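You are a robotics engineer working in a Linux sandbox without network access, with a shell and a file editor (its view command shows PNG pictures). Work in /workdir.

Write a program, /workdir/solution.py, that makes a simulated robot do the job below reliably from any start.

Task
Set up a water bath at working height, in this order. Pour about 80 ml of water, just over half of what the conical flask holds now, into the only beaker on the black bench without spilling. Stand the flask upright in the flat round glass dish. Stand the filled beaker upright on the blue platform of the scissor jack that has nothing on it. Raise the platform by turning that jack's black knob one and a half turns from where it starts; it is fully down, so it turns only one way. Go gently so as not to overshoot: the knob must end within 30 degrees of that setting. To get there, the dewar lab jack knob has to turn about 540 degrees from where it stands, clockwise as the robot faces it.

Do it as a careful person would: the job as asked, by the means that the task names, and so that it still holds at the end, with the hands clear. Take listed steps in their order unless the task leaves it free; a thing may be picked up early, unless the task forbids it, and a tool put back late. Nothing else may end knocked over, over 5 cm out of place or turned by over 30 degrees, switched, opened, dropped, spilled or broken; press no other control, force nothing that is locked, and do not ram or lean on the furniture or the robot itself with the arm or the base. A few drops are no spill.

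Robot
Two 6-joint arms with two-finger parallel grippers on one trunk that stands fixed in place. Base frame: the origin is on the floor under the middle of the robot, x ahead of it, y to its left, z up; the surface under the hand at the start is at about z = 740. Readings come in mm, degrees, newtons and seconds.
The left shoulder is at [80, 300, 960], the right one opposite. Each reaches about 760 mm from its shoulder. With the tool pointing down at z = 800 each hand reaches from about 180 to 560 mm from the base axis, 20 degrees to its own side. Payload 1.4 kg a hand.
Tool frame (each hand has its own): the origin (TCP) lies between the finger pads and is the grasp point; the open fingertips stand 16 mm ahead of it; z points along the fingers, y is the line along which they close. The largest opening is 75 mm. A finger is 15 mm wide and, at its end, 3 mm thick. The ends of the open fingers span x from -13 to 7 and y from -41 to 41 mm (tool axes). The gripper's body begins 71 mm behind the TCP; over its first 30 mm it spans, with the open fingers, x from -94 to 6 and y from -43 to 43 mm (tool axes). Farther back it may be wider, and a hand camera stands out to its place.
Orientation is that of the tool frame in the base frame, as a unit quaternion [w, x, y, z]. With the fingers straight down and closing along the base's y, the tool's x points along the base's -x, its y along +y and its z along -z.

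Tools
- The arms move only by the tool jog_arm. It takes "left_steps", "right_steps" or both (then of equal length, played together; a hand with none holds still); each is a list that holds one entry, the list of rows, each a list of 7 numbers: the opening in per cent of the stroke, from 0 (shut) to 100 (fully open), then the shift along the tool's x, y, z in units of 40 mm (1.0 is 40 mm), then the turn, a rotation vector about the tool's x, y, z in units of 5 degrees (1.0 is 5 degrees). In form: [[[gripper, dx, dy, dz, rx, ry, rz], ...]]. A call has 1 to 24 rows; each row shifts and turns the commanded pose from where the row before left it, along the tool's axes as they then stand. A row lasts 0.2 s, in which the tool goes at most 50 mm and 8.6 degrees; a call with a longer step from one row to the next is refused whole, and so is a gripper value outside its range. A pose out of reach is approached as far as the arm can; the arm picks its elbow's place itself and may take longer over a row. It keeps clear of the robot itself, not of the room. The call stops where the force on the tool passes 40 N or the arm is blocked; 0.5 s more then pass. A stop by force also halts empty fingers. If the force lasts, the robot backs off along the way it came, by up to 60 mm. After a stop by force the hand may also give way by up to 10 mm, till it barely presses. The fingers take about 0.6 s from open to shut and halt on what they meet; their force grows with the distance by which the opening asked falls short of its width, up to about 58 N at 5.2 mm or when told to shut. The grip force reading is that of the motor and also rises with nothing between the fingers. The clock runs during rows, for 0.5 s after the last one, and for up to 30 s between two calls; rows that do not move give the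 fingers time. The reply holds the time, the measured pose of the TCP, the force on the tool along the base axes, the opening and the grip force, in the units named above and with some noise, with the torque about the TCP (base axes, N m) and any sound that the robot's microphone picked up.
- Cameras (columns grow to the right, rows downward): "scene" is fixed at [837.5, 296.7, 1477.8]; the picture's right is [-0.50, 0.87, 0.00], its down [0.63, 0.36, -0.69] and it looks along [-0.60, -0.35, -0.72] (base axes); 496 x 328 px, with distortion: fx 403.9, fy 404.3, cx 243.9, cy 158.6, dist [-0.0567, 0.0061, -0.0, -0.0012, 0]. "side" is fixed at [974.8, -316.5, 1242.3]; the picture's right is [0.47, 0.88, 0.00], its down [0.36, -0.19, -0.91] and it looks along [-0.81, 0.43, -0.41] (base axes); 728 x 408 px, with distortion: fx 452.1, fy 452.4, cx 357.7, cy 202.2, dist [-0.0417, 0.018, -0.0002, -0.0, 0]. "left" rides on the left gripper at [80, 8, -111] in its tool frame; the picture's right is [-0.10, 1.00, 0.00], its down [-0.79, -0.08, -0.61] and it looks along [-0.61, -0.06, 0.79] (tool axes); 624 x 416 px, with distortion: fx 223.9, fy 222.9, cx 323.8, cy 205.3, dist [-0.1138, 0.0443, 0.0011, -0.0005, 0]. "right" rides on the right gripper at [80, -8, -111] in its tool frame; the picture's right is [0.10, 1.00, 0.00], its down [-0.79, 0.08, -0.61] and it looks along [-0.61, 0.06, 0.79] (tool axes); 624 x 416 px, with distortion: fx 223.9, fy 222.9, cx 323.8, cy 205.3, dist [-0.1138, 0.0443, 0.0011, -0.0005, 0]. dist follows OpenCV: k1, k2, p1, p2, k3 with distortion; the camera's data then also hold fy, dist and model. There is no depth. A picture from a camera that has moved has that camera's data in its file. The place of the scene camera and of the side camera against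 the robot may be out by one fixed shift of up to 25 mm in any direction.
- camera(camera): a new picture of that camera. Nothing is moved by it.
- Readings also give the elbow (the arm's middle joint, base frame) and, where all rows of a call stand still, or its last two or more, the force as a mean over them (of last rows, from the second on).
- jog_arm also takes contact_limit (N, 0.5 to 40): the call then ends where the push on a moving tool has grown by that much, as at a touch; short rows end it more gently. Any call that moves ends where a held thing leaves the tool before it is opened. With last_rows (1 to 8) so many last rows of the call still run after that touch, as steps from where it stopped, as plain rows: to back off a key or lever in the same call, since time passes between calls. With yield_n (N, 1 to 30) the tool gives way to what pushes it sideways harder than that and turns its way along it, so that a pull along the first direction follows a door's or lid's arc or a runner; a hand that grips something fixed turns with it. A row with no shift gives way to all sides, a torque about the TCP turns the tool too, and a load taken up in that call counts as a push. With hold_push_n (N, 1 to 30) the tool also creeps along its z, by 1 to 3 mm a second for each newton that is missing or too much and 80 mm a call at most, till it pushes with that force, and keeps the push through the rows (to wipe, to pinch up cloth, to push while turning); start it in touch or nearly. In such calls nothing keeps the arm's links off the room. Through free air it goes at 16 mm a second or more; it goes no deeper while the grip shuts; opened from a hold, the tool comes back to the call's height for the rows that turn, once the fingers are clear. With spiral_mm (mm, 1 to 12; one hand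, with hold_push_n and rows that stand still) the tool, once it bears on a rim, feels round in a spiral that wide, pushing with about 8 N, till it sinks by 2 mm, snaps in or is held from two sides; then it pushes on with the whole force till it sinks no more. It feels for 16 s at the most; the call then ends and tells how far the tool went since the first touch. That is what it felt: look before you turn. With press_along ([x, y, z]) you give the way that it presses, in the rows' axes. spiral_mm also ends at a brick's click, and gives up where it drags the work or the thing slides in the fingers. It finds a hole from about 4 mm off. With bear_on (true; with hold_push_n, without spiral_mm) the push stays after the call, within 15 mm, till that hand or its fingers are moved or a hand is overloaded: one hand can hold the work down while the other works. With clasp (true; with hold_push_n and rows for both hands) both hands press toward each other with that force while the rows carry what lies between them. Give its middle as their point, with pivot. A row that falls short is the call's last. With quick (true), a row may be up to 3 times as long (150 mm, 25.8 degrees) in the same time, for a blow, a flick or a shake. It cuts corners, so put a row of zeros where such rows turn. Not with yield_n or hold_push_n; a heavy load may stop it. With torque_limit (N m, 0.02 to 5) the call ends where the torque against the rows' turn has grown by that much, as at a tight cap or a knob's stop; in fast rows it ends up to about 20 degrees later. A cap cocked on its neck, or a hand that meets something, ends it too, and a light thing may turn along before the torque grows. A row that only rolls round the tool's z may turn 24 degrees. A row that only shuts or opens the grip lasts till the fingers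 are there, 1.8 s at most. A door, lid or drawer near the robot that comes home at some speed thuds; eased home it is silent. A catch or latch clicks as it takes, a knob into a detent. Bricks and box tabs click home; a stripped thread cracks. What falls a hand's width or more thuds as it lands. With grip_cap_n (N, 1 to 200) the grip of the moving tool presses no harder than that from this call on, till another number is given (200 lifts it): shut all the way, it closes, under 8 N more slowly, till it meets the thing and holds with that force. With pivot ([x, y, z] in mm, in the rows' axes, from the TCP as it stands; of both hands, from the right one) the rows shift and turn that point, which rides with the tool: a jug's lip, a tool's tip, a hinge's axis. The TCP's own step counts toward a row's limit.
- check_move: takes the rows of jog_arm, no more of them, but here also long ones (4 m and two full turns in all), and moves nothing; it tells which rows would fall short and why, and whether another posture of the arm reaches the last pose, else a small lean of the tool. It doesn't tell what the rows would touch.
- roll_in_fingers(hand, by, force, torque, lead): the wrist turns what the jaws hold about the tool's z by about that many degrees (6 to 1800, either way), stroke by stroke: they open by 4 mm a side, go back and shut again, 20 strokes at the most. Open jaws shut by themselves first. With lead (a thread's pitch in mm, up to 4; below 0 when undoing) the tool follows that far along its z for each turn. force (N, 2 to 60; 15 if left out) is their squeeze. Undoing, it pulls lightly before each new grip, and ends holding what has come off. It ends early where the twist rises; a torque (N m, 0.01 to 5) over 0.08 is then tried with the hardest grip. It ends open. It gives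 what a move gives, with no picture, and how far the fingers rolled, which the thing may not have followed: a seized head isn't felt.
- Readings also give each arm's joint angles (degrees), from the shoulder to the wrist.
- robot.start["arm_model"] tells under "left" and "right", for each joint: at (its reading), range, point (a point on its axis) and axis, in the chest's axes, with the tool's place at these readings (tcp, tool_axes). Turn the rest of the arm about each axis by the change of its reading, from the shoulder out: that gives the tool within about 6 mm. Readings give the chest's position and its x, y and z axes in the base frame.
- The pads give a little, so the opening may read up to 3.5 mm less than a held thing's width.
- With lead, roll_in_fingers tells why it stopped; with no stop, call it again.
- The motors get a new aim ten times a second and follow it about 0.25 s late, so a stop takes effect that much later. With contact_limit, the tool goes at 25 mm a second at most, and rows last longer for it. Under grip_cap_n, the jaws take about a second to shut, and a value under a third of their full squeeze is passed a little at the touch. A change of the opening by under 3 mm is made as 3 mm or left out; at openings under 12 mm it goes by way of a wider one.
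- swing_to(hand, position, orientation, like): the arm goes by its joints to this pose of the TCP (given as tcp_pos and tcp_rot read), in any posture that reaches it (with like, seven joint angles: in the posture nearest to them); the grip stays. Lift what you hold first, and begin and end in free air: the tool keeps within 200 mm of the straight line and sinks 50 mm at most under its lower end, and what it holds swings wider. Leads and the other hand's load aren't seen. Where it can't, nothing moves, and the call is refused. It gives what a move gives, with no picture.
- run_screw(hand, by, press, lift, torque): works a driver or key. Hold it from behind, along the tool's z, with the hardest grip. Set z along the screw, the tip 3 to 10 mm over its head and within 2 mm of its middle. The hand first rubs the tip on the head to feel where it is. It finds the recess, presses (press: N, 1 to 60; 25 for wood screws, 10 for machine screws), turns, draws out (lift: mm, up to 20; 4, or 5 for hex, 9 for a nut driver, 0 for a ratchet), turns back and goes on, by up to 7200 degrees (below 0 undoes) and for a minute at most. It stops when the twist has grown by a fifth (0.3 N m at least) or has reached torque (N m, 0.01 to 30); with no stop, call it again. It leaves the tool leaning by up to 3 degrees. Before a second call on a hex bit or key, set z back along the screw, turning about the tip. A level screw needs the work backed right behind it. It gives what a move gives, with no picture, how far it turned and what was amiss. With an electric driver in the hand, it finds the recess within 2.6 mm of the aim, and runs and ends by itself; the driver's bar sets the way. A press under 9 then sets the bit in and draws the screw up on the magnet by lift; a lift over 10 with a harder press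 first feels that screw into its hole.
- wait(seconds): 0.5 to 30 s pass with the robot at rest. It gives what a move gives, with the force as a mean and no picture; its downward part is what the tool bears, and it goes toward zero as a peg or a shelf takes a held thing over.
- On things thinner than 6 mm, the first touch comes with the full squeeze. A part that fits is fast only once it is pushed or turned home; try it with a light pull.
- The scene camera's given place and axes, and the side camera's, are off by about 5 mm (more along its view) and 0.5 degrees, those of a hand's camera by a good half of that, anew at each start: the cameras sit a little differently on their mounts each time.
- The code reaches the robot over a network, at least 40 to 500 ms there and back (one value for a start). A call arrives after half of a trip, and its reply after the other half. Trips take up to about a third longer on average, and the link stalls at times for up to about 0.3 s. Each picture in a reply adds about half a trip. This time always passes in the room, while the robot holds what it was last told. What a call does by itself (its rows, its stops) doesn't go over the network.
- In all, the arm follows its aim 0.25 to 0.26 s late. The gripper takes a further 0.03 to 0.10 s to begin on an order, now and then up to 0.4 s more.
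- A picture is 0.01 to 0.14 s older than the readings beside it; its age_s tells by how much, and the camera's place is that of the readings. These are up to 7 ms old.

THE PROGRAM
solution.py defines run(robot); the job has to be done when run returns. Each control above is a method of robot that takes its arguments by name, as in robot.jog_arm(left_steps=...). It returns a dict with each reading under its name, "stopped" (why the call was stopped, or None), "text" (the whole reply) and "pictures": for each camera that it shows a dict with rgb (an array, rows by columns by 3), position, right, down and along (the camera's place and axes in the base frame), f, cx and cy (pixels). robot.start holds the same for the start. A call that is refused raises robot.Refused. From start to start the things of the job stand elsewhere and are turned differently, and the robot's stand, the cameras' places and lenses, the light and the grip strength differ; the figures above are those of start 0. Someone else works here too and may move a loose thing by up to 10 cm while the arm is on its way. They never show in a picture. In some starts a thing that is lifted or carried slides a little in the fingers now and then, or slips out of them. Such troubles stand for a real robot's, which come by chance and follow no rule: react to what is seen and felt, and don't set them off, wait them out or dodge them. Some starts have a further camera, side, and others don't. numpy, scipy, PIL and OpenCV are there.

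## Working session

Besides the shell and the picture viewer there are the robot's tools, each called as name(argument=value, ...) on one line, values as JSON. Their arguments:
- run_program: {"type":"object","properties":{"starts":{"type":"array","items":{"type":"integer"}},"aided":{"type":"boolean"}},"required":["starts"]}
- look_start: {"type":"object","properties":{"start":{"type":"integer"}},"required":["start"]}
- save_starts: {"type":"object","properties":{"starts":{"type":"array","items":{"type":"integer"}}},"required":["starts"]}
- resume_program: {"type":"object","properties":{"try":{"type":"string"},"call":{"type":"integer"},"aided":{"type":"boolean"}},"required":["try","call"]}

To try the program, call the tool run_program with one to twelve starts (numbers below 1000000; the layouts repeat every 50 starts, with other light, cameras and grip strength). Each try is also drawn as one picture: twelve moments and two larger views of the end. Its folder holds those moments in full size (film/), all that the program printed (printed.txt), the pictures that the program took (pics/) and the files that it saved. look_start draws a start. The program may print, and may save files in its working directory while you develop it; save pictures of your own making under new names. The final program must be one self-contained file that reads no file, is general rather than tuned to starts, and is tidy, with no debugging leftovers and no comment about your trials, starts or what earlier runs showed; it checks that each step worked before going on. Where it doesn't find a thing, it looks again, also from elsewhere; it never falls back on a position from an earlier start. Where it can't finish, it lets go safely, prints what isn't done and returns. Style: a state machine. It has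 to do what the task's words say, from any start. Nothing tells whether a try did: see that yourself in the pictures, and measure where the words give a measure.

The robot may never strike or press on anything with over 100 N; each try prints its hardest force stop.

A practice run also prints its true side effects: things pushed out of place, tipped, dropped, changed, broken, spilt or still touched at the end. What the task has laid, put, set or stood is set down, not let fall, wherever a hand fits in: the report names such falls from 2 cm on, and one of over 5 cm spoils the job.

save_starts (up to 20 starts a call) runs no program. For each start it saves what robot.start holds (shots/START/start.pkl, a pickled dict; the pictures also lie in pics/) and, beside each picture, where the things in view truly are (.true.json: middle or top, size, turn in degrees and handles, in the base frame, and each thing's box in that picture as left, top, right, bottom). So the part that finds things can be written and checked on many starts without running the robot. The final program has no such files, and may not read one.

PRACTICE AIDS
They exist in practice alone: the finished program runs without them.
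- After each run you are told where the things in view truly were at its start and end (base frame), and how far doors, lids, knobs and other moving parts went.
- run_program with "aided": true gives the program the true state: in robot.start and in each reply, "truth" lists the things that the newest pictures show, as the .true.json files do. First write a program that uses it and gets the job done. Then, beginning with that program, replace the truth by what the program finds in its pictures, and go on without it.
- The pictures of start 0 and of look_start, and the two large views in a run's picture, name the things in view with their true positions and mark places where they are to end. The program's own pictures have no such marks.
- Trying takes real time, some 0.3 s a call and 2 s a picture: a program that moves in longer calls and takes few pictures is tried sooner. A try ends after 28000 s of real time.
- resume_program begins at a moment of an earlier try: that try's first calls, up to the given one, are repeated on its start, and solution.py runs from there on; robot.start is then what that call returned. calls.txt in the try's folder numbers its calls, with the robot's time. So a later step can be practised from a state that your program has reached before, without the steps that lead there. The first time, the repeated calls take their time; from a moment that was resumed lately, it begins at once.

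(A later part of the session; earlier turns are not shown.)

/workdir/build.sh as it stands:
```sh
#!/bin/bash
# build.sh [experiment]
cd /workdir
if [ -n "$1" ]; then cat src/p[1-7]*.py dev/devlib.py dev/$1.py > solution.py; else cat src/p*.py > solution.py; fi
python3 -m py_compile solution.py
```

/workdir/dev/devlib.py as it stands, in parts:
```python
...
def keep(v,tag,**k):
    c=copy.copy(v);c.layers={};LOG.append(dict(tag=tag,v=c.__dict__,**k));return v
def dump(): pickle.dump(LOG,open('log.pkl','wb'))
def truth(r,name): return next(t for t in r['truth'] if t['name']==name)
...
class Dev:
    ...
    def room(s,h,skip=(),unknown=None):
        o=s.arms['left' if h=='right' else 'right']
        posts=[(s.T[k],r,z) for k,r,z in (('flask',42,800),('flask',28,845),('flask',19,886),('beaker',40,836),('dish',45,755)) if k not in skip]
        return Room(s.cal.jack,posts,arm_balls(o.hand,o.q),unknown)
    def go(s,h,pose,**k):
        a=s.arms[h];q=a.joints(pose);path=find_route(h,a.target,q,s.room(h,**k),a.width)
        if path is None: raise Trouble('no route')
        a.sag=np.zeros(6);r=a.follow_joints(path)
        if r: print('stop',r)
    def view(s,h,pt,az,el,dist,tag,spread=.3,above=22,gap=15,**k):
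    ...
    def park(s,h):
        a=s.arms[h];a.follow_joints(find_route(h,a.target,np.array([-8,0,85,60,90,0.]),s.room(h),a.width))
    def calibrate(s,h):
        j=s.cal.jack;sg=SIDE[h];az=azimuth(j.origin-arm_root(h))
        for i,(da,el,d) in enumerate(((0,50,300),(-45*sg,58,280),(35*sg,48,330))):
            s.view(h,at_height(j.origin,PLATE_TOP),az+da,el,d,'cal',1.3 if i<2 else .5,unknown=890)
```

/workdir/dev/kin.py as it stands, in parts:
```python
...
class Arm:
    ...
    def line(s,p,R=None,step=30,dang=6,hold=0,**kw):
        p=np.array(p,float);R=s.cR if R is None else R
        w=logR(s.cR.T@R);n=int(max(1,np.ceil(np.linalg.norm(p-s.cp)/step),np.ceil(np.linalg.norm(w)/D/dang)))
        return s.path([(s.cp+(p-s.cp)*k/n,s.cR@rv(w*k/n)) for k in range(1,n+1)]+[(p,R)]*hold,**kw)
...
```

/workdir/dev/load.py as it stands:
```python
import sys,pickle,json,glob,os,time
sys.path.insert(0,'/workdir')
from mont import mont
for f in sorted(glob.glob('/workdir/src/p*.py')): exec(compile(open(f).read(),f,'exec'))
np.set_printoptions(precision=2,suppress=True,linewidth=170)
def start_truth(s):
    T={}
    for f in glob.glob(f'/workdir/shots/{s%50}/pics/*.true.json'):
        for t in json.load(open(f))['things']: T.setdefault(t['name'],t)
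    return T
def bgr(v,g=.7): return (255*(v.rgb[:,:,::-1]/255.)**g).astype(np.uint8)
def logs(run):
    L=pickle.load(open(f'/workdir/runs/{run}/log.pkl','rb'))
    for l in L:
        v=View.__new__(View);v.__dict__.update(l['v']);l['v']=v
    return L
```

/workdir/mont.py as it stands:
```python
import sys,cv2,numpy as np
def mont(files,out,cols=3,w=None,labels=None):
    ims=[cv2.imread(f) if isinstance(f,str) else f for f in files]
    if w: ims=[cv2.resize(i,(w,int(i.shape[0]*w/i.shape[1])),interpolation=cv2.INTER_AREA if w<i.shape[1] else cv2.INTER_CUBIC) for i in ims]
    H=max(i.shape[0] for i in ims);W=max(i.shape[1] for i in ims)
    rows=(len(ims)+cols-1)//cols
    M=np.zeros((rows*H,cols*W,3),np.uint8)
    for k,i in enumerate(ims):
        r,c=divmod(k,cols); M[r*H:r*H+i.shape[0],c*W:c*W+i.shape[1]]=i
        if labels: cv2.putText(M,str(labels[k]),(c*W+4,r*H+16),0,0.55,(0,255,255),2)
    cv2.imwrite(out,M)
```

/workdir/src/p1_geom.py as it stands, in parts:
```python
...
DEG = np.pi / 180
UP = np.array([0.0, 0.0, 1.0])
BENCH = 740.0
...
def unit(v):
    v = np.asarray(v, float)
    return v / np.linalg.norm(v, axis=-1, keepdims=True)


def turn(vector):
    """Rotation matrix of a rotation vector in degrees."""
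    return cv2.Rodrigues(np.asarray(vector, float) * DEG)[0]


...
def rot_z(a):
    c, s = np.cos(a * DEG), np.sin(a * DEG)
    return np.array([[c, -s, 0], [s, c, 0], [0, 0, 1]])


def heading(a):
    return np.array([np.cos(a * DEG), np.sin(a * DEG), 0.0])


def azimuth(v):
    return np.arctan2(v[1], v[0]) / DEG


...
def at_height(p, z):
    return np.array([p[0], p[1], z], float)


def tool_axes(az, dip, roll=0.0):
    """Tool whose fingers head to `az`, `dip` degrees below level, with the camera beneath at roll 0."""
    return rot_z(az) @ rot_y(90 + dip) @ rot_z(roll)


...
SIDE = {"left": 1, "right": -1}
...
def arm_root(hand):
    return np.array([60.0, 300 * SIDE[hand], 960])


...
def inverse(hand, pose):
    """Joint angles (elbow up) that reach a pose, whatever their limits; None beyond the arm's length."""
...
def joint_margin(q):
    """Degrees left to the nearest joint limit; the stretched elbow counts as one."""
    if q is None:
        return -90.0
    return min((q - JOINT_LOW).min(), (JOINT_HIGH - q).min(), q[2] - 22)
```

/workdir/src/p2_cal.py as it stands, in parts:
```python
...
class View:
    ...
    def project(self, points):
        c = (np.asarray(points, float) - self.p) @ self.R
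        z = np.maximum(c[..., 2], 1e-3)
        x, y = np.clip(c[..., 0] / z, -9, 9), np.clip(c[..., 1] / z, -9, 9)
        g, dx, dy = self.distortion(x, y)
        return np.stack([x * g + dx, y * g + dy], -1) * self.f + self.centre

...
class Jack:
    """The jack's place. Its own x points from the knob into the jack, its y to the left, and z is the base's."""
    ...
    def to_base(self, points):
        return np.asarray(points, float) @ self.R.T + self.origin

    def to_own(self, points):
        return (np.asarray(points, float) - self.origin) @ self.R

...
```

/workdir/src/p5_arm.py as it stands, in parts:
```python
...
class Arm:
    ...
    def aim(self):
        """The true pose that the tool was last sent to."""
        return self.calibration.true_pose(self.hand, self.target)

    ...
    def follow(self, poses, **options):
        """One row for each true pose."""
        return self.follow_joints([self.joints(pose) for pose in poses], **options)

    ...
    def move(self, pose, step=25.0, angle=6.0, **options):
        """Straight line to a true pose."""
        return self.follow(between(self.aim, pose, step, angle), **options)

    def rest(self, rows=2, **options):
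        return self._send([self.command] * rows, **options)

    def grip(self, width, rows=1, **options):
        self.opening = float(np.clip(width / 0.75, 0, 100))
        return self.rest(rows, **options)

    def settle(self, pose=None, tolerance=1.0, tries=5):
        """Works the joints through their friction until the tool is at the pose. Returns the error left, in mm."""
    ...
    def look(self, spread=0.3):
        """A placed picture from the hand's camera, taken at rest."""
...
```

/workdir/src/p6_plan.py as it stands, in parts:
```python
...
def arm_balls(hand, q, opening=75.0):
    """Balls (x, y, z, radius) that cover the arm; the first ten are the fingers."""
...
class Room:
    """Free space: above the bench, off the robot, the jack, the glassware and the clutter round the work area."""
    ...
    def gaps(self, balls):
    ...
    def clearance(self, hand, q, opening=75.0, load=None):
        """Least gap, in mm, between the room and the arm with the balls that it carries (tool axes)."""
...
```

View /workdir/v/a.png

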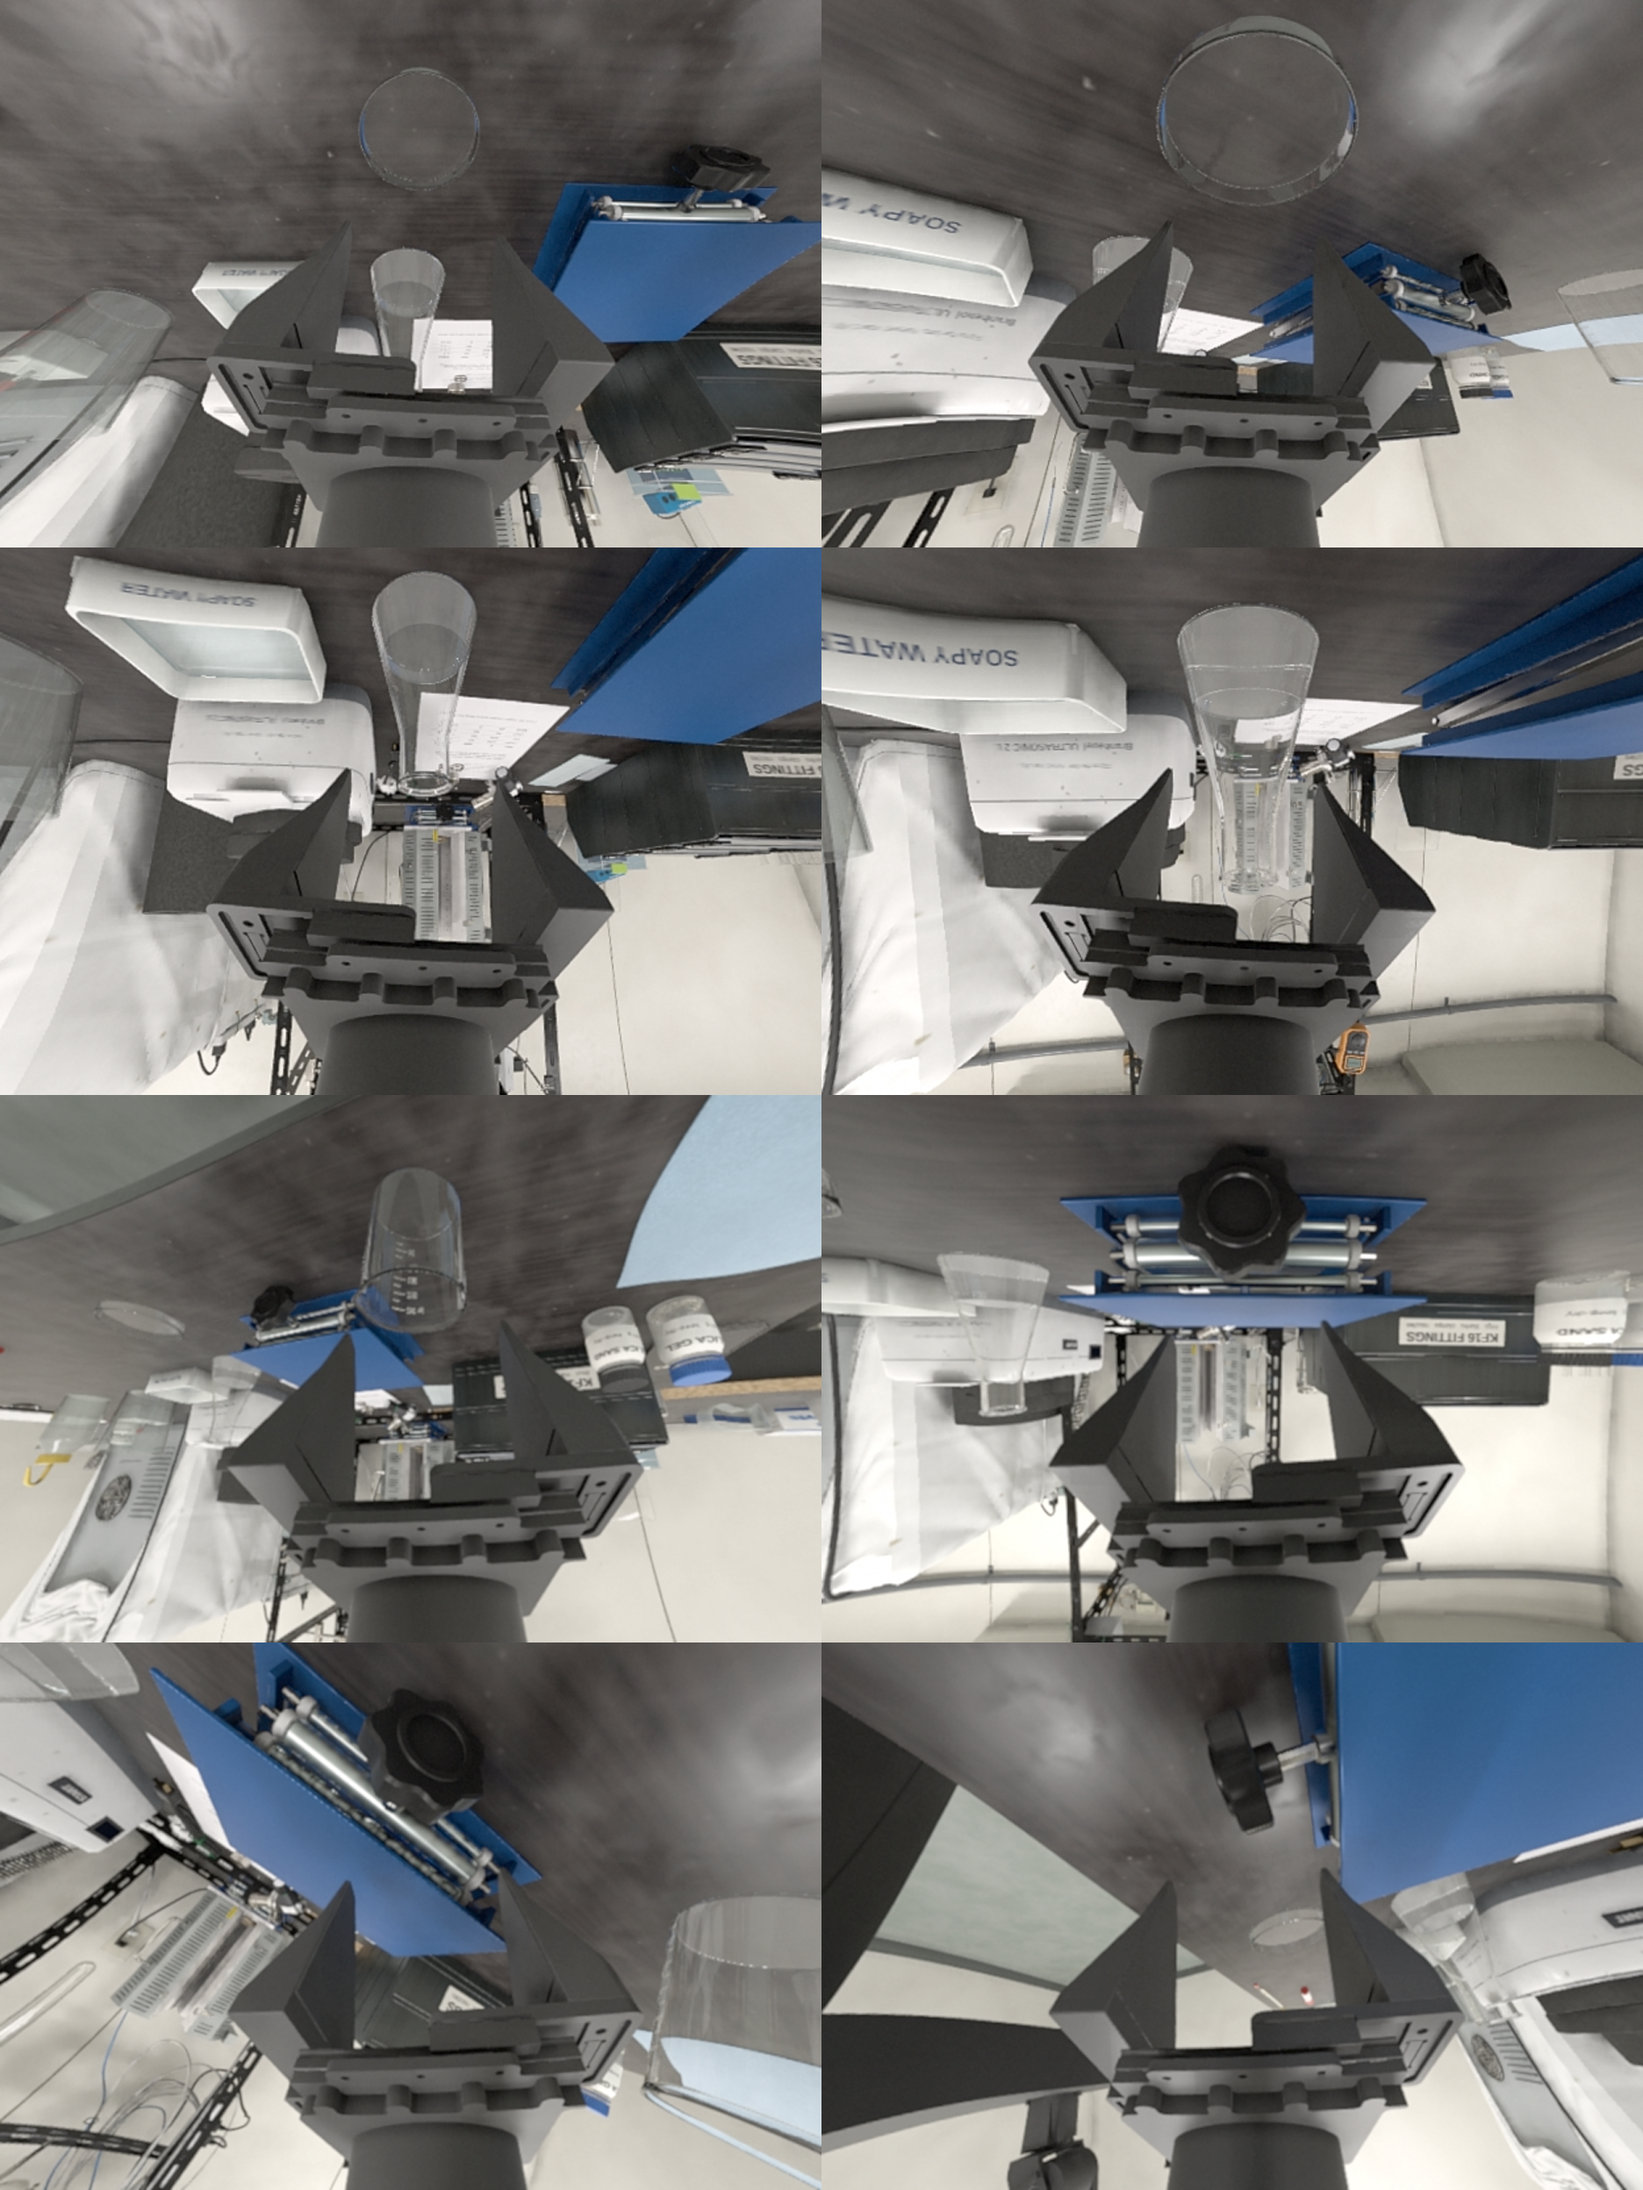

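```bash
cd /workdir
cd dev; cat >> load.py <<'E'
def tru(s,jack):
    T=start_truth(s);J=T['dewar lab jack top'];tj=Jack(J['top'][0],J['top'][1],J['yaw']+90)
    return {k:at_height(jack.to_base(tj.to_own(T[n]['centre'])),BENCH) for k,n in (('flask','conical flask'),('beaker','lab beaker'),('dish','petri dish'))}
def rect(v,o,ex,ey,xr,yr,sc,g=.7):
    X,Y=np.meshgrid(np.arange(*xr,1/sc),np.arange(yr[1],yr[0],-1/sc));uv=v.project(o+X[...,None]*ex+Y[...,None]*ey).astype(np.float32)
    im=cv2.remap(bgr(v,g),uv[...,0],uv[...,1],cv2.INTER_CUBIC)
    for x in range(int(np.ceil(xr[0]/10))*10,int(xr[1]),10): cv2.line(im,(int((x-xr[0])*sc),0),(int((x-xr[0])*sc),12),(0,255,0));cv2.putText(im,str(x),(int((x-xr[0])*sc)-8,24),0,.35,(0,255,0))
    for y in range(int(np.ceil(yr[0]/10))*10,int(yr[1]),10): cv2.line(im,(0,int((yr[1]-y)*sc)),(12,int((yr[1]-y)*sc)),(0,255,0));cv2.putText(im,str(y),(14,int((yr[1]-y)*sc)+4),0,.35,(0,255,0))
    return im
E
cat > t10.py <<'E'
from load import *
L=logs('006_start2');j=Jack(*L[-1]['jack']);T=tru(2,j);V=[l for l in L if l['tag']!='cal']
ims=[]
v=V[3]['v'];T=tru(2,Jack(*V[3]['jack']));a=azimuth(T['flask']-v.p);print(v.p,T['flask']);ims.append(rect(v,T['flask'],heading(a-90),UP,(-55,55),(-30,160),5))
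v=V[1]['v'];T=tru(2,Jack(*V[1]['jack']));ims.append(rect(v,T['dish']+14*UP,heading(-90),heading(0),(-55,55),(-70,70),5))
v=V[4]['v'];T=tru(2,Jack(*V[4]['jack']));ims.append(rect(v,T['beaker']+95*UP,heading(-90),heading(0),(-55,55),(-110,70),5))
mont(ims,'../v/a.png',3);ims=[]
v=V[5]['v'];j=Jack(*V[5]['jack']);print(j.to_own(v.p));ims.append(rect(v,j.to_base([-122,0,768]),-j.R[:,1],UP,(-40,40),(-40,40),8,.45))
v=V[7]['v'];print(j.to_own(v.p));ims.append(rect(v,j.to_base([0,0,768]),j.R[:,0],unit(np.cross(v.p-j.to_base([0,0,768]),j.R[:,0])),(-150,-70),(-40,40),8,.45))
mont(ims,'../v/b.png',2)
E
python3 t10.py
```

```text
[ 414.29 -259.99  830.77] [ 593.3  -240.82  740.  ]
[-246.61    2.08  826.81]
[-121.53   79.72  876.52]
```

View /workdir/v/a.png

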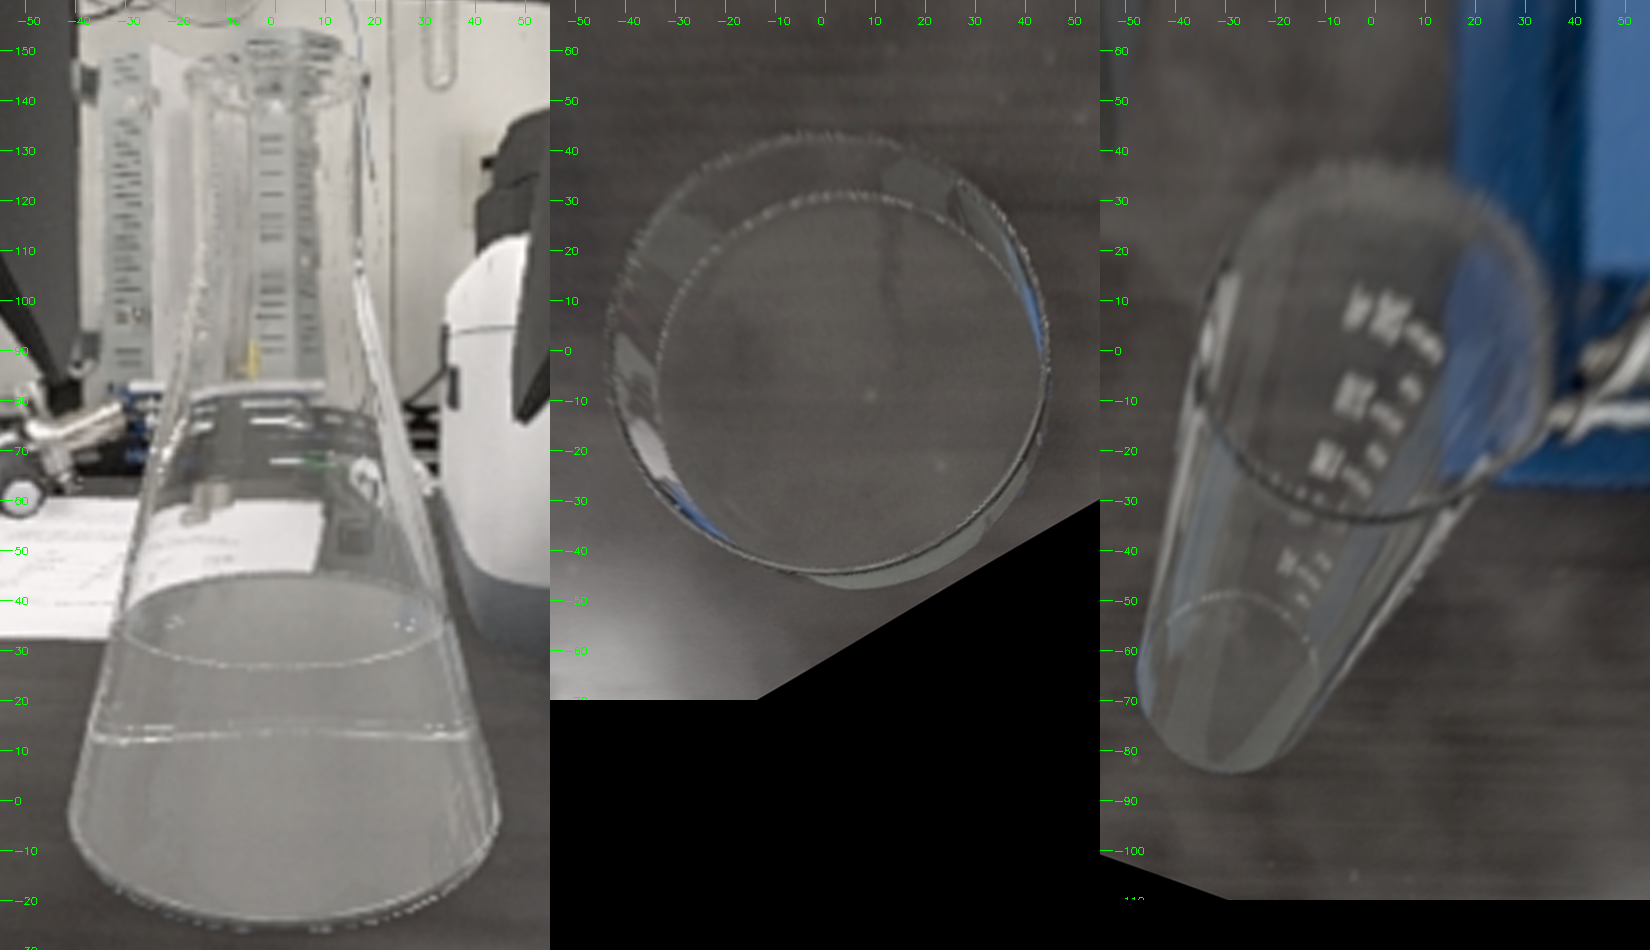

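View /workdir/v/b.png

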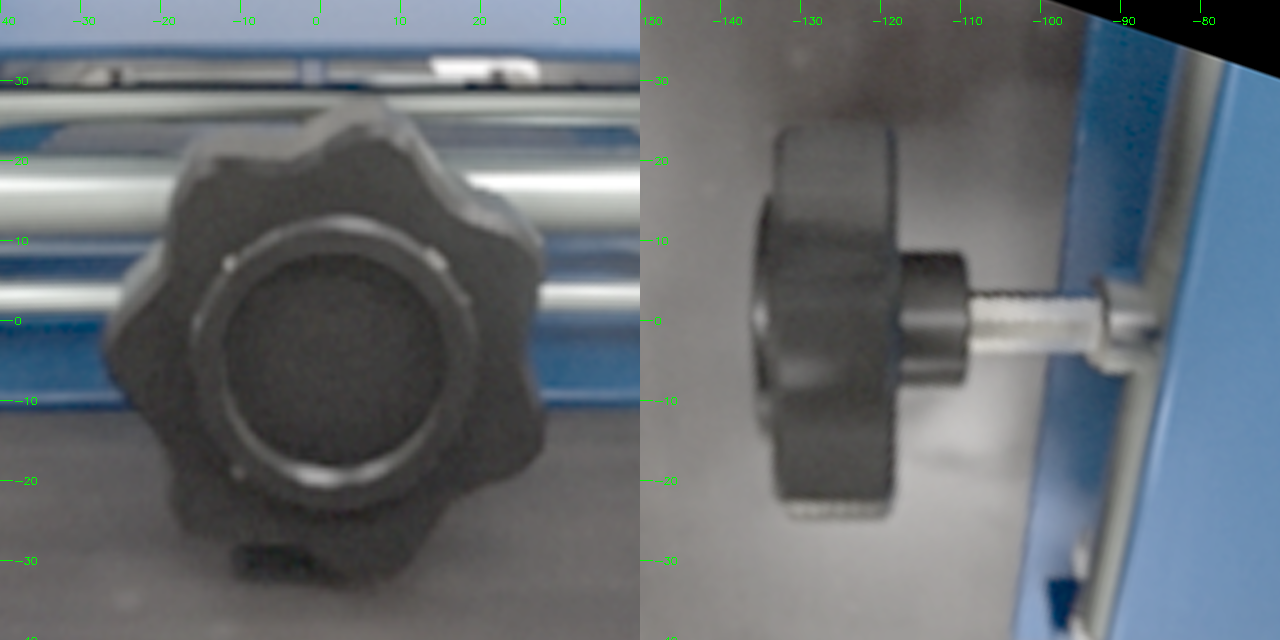

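```bash
cd /workdir/dev
cat > t11.py <<'E'
from load import *
g=np.mgrid[-42:42:1.,-42:42:1.,1.5:145:1.].reshape(3,-1).T+.5
r=np.interp(g[:,2],[0,110,145],[40.8,14.6,14.6]);g=g[np.hypot(g[:,0],g[:,1])<r]
print('level',[(h,(g[:,2]<h).sum()//1000) for h in (10,15,20,25,30,35,40,45)])
print([(t,((g-[14.6,0,145])@[-np.sin(t*DEG),0,np.cos(t*DEG)]<0).sum()//1000) for t in range(55,106,3)])
def knob_pose(j,beta,side,r=26):
    out=j.R@np.array([0,np.sin(beta*DEG),np.cos(beta*DEG)]);z=-out;y=side*j.R[:,0]
    return j.to_base([-125.5,0,768])+r*out,np.c_[np.cross(y,z),y,z]
for J in [(x,y,0) for x in (480,530,580) for y in (-50,50)]+[(587,-21,-45),(587,-163,-45),(587,-92,-45),(516,-92,-45)]:
    j=Jack(*J);room=Room(j,[(j.origin,36,892)]);o=[]
    for h in SIDE:
        for side in (1,-1):
            ok=[]
            for b in range(-70,71,5):
                q=inverse(h,knob_pose(j,b,side))
                if joint_margin(q)>4:
                    B=arm_balls(h,q,26);G=room.gaps(B);G[[0,1,5,6]]=99;G[[2,7]]+=8
                    if G.min()>2: ok.append(b)
            if ok:o.append((h,side,ok[0],ok[-1],len(ok)*5-5))
    print(J,o)
E
python3 t11.py | sed 's/np.int64//g'
```

```text
level [(10, (39)), (15, (61)), (20, (82)), (25, (102)), (30, (121)), (35, (138)), (40, (154)), (45, (169))]
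[(55, (286)), (58, (284)), (61, (281)), (64, (277)), (67, (269)), (70, (253)), (73, (227)), (76, (197)), (79, (166)), (82, (134)), (85, (103)), (88, (74)), (91, (47)), (94, (24)), (97, (7)), (100, (0)), (103, (0))]
(480, -50, 0) [('left', 1, -5, 55, 60), ('right', -1, -55, 25, 80)]
(480, 50, 0) [('left', 1, -25, 55, 80), ('right', -1, -55, 5, 60)]
(530, -50, 0) [('left', 1, 0, 55, 55), ('right', 1, -30, -20, 10), ('right', -1, -55, 20, 75)]
(530, 50, 0) [('left', 1, -20, 55, 75), ('left', -1, 20, 30, 10), ('right', -1, -55, 0, 55)]
(580, -50, 0) [('left', 1, 10, 55, 45), ('right', 1, -30, -15, 15), ('right', -1, -55, 10, 65)]
(580, 50, 0) [('left', 1, -10, 55, 65), ('left', -1, 15, 30, 15), ('right', -1, -55, -10, 45)]
(587, -21, -45) [('left', 1, -30, 25, 55), ('left', -1, -55, 10, 65), ('right', -1, -55, -20, 35)]
(587, -163, -45) [('right', -1, -55, -5, 50)]
(587, -92, -45) [('left', 1, -30, 0, 30), ('left', -1, -50, -20, 30), ('right', -1, -55, -10, 45)]
(516, -92, -45) [('left', 1, -30, 40, 70), ('left', -1, -55, 30, 85), ('right', -1, -55, 0, 55)]
```

```bash
cd /workdir
cat >> dev/devlib.py <<'E'
    def retruth(s,r=None):
        r=r or s.robot.start;J=truth(s.robot.start,'dewar lab jack top');tj=Jack(J['top'][0],J['top'][1],J['yaw']+90)
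        for k,n in (('flask','conical flask'),('beaker','lab beaker'),('dish','petri dish')):
            try: s.T[k]=at_height(s.cal.jack.to_base(tj.to_own(truth(r,n)['centre'])),BENCH)
            except StopIteration: pass
    def tell(s,tag,h='right'):
        a=s.arms[h];r=a.reply;o=[]
        for t in r.get('truth',[]):
            if t['name'] in('conical flask','lab beaker','petri dish'): o.append((t['name'][:7],t['centre'],t['tilt'],{k:v for k,v in t.items() if k not in('name','centre','size','yaw','tilt','foot_top_z')}))
        print(tag,'t',r['time_s'],'err',a.pose[0]-a.aim[0],'dq',a.q-a.target,'w',a.width,'F',a.force,o,[l for l in r['text'].split('\n') if 'sound' in l or 'heard' in l])
def compose(a,b): return a[0]+a[1]@b[0],a[1]@b[1]
def invert(a): return -a[1].T@a[0],a[1].T
E
cat > dev/e3.py <<'E'
def run(robot):
    try:
        d=Dev(robot);d.calibrate('right');d.park('right');d.calibrate('left');d.retruth();j=d.cal.jack;h='right';a=d.arms[h];l=d.arms['left']
        F,B,Dh=d.T['flask'],d.T['beaker'],d.T['dish'];az=azimuth(F-arm_root(h))
        d.view('left',B+25*UP,-50,28,230,'b0',above=25,gap=10)
        R=tool_axes(az,20);g=(F+120*UP,R)
        d.go(h,(g[0]-60*heading(az),R));a.settle();keep(a.look(),'pre');a.move(g,step=12);a.settle();keep(a.look(),'at');d.tell('at')
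        a.grip(0,rows=2);d.tell('grip');keep(a.look(),'grip')
        G=compose(invert(a.pose),(F,np.eye(3)))
        a.move((g[0]+40*UP,R),step=8);d.tell('lift');keep(a.look(),'lift');print(a.settle(),a.sag);d.tell('lift2')
        def pose(psi,spin,tilt):
            Rf=turn(tilt*heading(psi+90))@rot_z(psi-90+spin-az);lip=Rf@(145*UP)+turn(tilt*heading(psi+90))@(16*heading(psi))
            P=B+(95+np.interp(tilt,[0,30,45,60,75],[165,130,75,40,24]))*UP-12*heading(psi)
            return compose((P-lip,Rf),invert(G))
        best=None;room=d.room(h,skip=('flask',))
        for psi in range(60,181,10):
            for spin in (30,):
                qs=[inverse(h,pose(psi,spin,t)) for t in (0,30,45,60,75,85,95)];m=min(joint_margin(q) for q in qs)
                if m>0:
                    c=min(room.clearance(h,q,32) for q in qs);print(psi,spin,round(m),round(c))
                    if best is None or min(m,c*3)>best[0]: best=(min(m,c*3),psi,spin)
        _,psi,spin=best;p0=pose(psi,spin,0)
        a.move((at_height(g[0],p0[0][2]),R),step=15);a.move(p0,step=20,angle=3);d.tell('over');keep(l.look(),'p0')
        a.follow([pose(psi,spin,t) for t in np.arange(3,70.1,3)]);a.settle();d.tell('70');keep(l.look(),'p70');keep(a.look(),'r70')
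        for t in (74,76,78,80,82,84,85,86,87,88):
            a.move(pose(psi,spin,t),angle=.5);a.rest(12);d.tell(t);keep(l.look(),'p%d'%t,tilt=np.arccos((a.pose[1]@G[1])[2,2])/DEG)
        keep(a.look(),'r88')
        a.follow([pose(psi,spin,t) for t in np.arange(87,-1,-3)]);keep(l.look(),'end');d.tell('back')
        a.move((at_height(g[0],p0[0][2]),R),step=20,angle=3);a.move((g[0]+12*UP,R),step=15);a.settle();keep(a.look(),'rend')
        for k in range(5):
            a.move((a.aim[0]-5*UP,R),step=2.5);a.rest(3);d.tell('down')
        a.sag=np.zeros(6);a.grip(75);a.move((g[0]-60*heading(az),R),step=12);d.tell('done')
    finally: dump()
E
./build.sh e3
```

```text
(no output)
```

run_program(starts=[2], aided=true)

```text
start 2: the program ran to its end; ended at 228 s after 132 calls; force stops 0; side effects: none; picture: runs/007_start2/film.png
truly, at the start (base frame, mm): conical flask middle [608.0, -241.0, 812.0], turned 26.0 degrees; lab beaker middle [411.0, 176.0, 787.0], turned 62.0 degrees; petri dish middle [446.0, -226.0, 747.0], turned -30.0 degrees; dewar lab jack top top [580.0, 0.0, 796.0], turned -90.0 degrees; dewar lab jack knob middle [483.0, 0.0, 768.0], turned to -0.0 degrees (shut 0.0, open 5040.0); wiping cloth middle [457.0, 478.0, 741.0], its own corners [[334.0, 604.0, 741.0], [330.0, 365.0, 741.0], [571.0, 358.0, 741.0], [576.0, 597.0, 741.0]], 100% lying open; lid middle [640.0, 360.0, 829.0], turned -90.0 degrees; silica sand jar middle [640.0, 360.0, 786.0], turned -90.0 degrees; soapy water tray middle [628.0, -400.0, 761.0], turned -90.0 degrees; lid middle [640.0, 440.0, 829.0], turned -90.0 degrees; lab thermometer middle [360.0, -550.0, 745.0], turned -90.0 degrees; silica gel jar middle [640.0, 440.0, 786.0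], turned -90.0 degrees; marker pen middle [430.0, -600.0, 749.0], turned -90.0 degrees; dewar lab jack thrust collar middle [490.0, 0.0, 768.0], slid to -0.0 (shut -2.0, open 70.0); front organiser lid middle [747.0, 277.0, 896.0], turned to -0.0 degrees (shut 0.0, open 100.0); dewar lab jack lower inner arm middle [536.0, 0.0, 764.0], turned to -0.0 degrees (shut -2.0, open 62.0)
truly, at the end (base frame, mm): conical flask middle [616.0, -239.0, 812.0], turned 25.0 degrees; lab beaker middle [411.0, 176.0, 787.0], turned 62.0 degrees; petri dish middle [446.0, -226.0, 747.0], turned -30.0 degrees; dewar lab jack top top [580.0, 0.0, 796.0], turned -90.0 degrees; dewar lab jack knob middle [483.0, 0.0, 768.0], turned to -0.0 degrees (shut 0.0, open 5040.0); soapy water tray middle [628.0, -400.0, 761.0], turned -90.0 degrees; dewar lab jack platform middle [580.0, 0.0, 793.0], slid to -0.0 (shut 0.0, open 126.0); dewar lab jack upper inner arm middle [548.0, 0.0, 779.0], turned to -0.0 degrees (shut -2.0, open 62.0); dewar lab jack lower inner arm middle [536.0, 0.0, 764.0], turned to -0.0 degrees (shut -2.0, open 62.0); dewar lab jack upper outer arm middle [612.0, 0.0, 779.0], turned to -0.0 degrees (shut -2.0, open 62.0); ultrasonic cleaner start key middle [804.0, -293.0, 815.0], slid to -0.0 (shut 0.0, open 2.0); dewar lab jack middle [580.0, 0.0, 748.0], turned -90.0 degrees; dewar lab jack lower outer arm middle [624.0, 0.0, 764.0], turned to -0.0 degrees (shut -2.0, open 62.0); wiping cloth middle [457.0, 478.0, 741.0], its own corners [[334.0, 604.0, 741.0], [330.0, 365.0, 741.0], [571.0, 358.0, 741.0], [576.0, 597.0, 741.0]], 100% lying open; lid middle [640.0, 360.0, 829.0], turned -90.0 degrees; foam pad middle [812.0, -384.0, 882.0]
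truly, parts that move: dewar lab jack knob turns from 0 (shut) to 5040 (open) degrees: -0 at the start, -0 to -0 on the way, -0 at the end; dewar lab jack thrust collar slides from -2 (shut) to 70 (open) mm: -0 at the start, -0 to -0 on the way, -0 at the end; front organiser lid turns from 0 (shut) to 100 (open) degrees: -0 at the start, -0 to -0 on the way, -0 at the end; dewar lab jack lower inner arm turns from -2 (shut) to 62 (open) degrees: -0 at the start, -0 to -0 on the way, -0 at the end; dewar lab jack upper inner arm turns from -2 (shut) to 62 (open) degrees: -0 at the start, -0 to -0 on the way, -0 at the end; dewar lab jack platform slides from 0 (shut) to 126 (open) mm: -0 at the start, -0 to -0 on the way, -0 at the end; dewar lab jack upper outer arm turns from -2 (shut) to 62 (open) degrees: -0 at the start, -0 to -0 on the way, -0 at the end; dewar lab jack lower outer arm turns from -2 (shut) to 62 (open) degrees: -0 at the start, -0 to -0 on the way, -0 at the end
.0, 866.0], 86, {}), ('lab bea', [411.0, 176.0, 787.0], 0, {}), ('petri d', [446.0, -226.0, 747.0], 0, {})] []
86 t 163.8 err [0.81 1.57 4.83] dq [ 0.09 -0.23 -0.2  -0.24  0.23 -0.19] w 35.2 F [ 1.57  1.41 -1.65] [('conical', [494.0, 168.0, 869.0], 87, {}), ('lab bea', [411.0, 176.0, 787.0], 0, {}), ('petri d', [446.0, -226.0, 747.0], 0, {})] []
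87 t 170.3 err [1.72 1.53 6.49] dq [-0.02 -0.3  -0.16 -0.71  0.03 -0.11] w 35.2 F [ 1.26  0.44 -1.43] [('conical', [494.0, 168.0, 872.0], 88, {}), ('lab bea', [411.0, 176.0, 787.0], 0, {}), ('petri d', [446.0, -226.0, 747.0], 0, {})] []
88 t 176.9 err [1.7  2.71 8.58] dq [ 0.09 -0.38 -0.3  -0.78  0.22 -0.17] w 35.0 F [ 1.28  0.72 -1.1 ] [('conical', [494.0, 170.0, 875.0], 90, {}), ('lab bea', [411.0, 176.0, 787.0], 0, {}), ('petri d', [446.0, -226.0, 747.0], 0, {})] []
back t 188.8 err [10.93  7.48 13.36] dq [ 0.28 -0.66 -0.77 -3.09  1.91 -1.35] w 35.0 F [-2.3 -0.6 -3.3] [('conical', [449.0, 186.0, 937.0], 7, {}), ('lab bea', [411.0, 176.0, 787.0], 0, {}), ('petri d', [446.0, -226.0, 747.0], 0, {})] []
down t 213.2 err [0.35 1.65 2.85] dq [ 0.06 -0.38 -0.05  0.34 -0.12  0.22] w 35.0 F [-0.14 -0.42  0.69] [('conical', [608.0, -239.0, 825.0], 1, {}), ('lab bea', [411.0, 176.0, 787.0], 0, {}), ('petri d', [446.0, -226.0, 747.0], 0, {})] []
down t 216.0 err [-0.87  1.44 -1.12] dq [ 0.06 -0.15 -0.17  0.74 -0.22  0.22] w 35.0 F [-0.39 -0.32  0.31] [('conical', [607.0, -239.0, 816.0], 1, {}), ('lab bea', [411.0, 176.0, 787.0], 0, {}), ('petri d', [446.0, -226.0, 747.0], 0, {})] []
down t 218.8 err [0.02 1.16 1.14] dq [ 0.06 -0.24 -0.17  0.73 -0.12  0.22] w 35.0 F [-0.93 -0.46  1.19] [('conical', [608.0, -239.0, 813.0], 1, {}), ('lab bea', [411.0, 176.0, 787.0], 0, {}), ('petri d', [446.0, -226.0, 747.0], 0, {})] []
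down t 221.6 err [2.13 1.42 6.13] dq [ 0.06 -0.55 -0.25  0.11 -0.22  0.22] w 35.0 F [-1.22 -0.29  1.61] [('conical', [611.0, -239.0, 813.0], 1, {}), ('lab bea', [411.0, 176.0, 787.0], 0, {}), ('petri d', [446.0, -226.0, 747.0], 0, {})] []
down t 224.4 err [ 4.14  1.59 11.23] dq [ 0.06 -0.86 -0.31 -0.31 -0.22  0.22] w 35.0 F [-0.91 -0.52  2.3 ] [('conical', [613.0, -238.0, 814.0], 2, {}), ('lab bea', [411.0, 176.0, 787.0], 0, {}), ('petri d', [446.0, -226.0, 747.0], 0, {})] []
done t 227.8 err [-2.79  0.77 -2.38] dq [-0.   -0.13  0.36  0.28 -0.18  0.3 ] w 75.0 F [ 4.6  0.4 -3. ] [('conical', [616.0, -239.0, 812.0], 0, {}), ('lab bea', [411.0, 176.0, 787.0], 0, {}), ('petri d', [446.0, -226.0, 747.0], 0, {})] []
```

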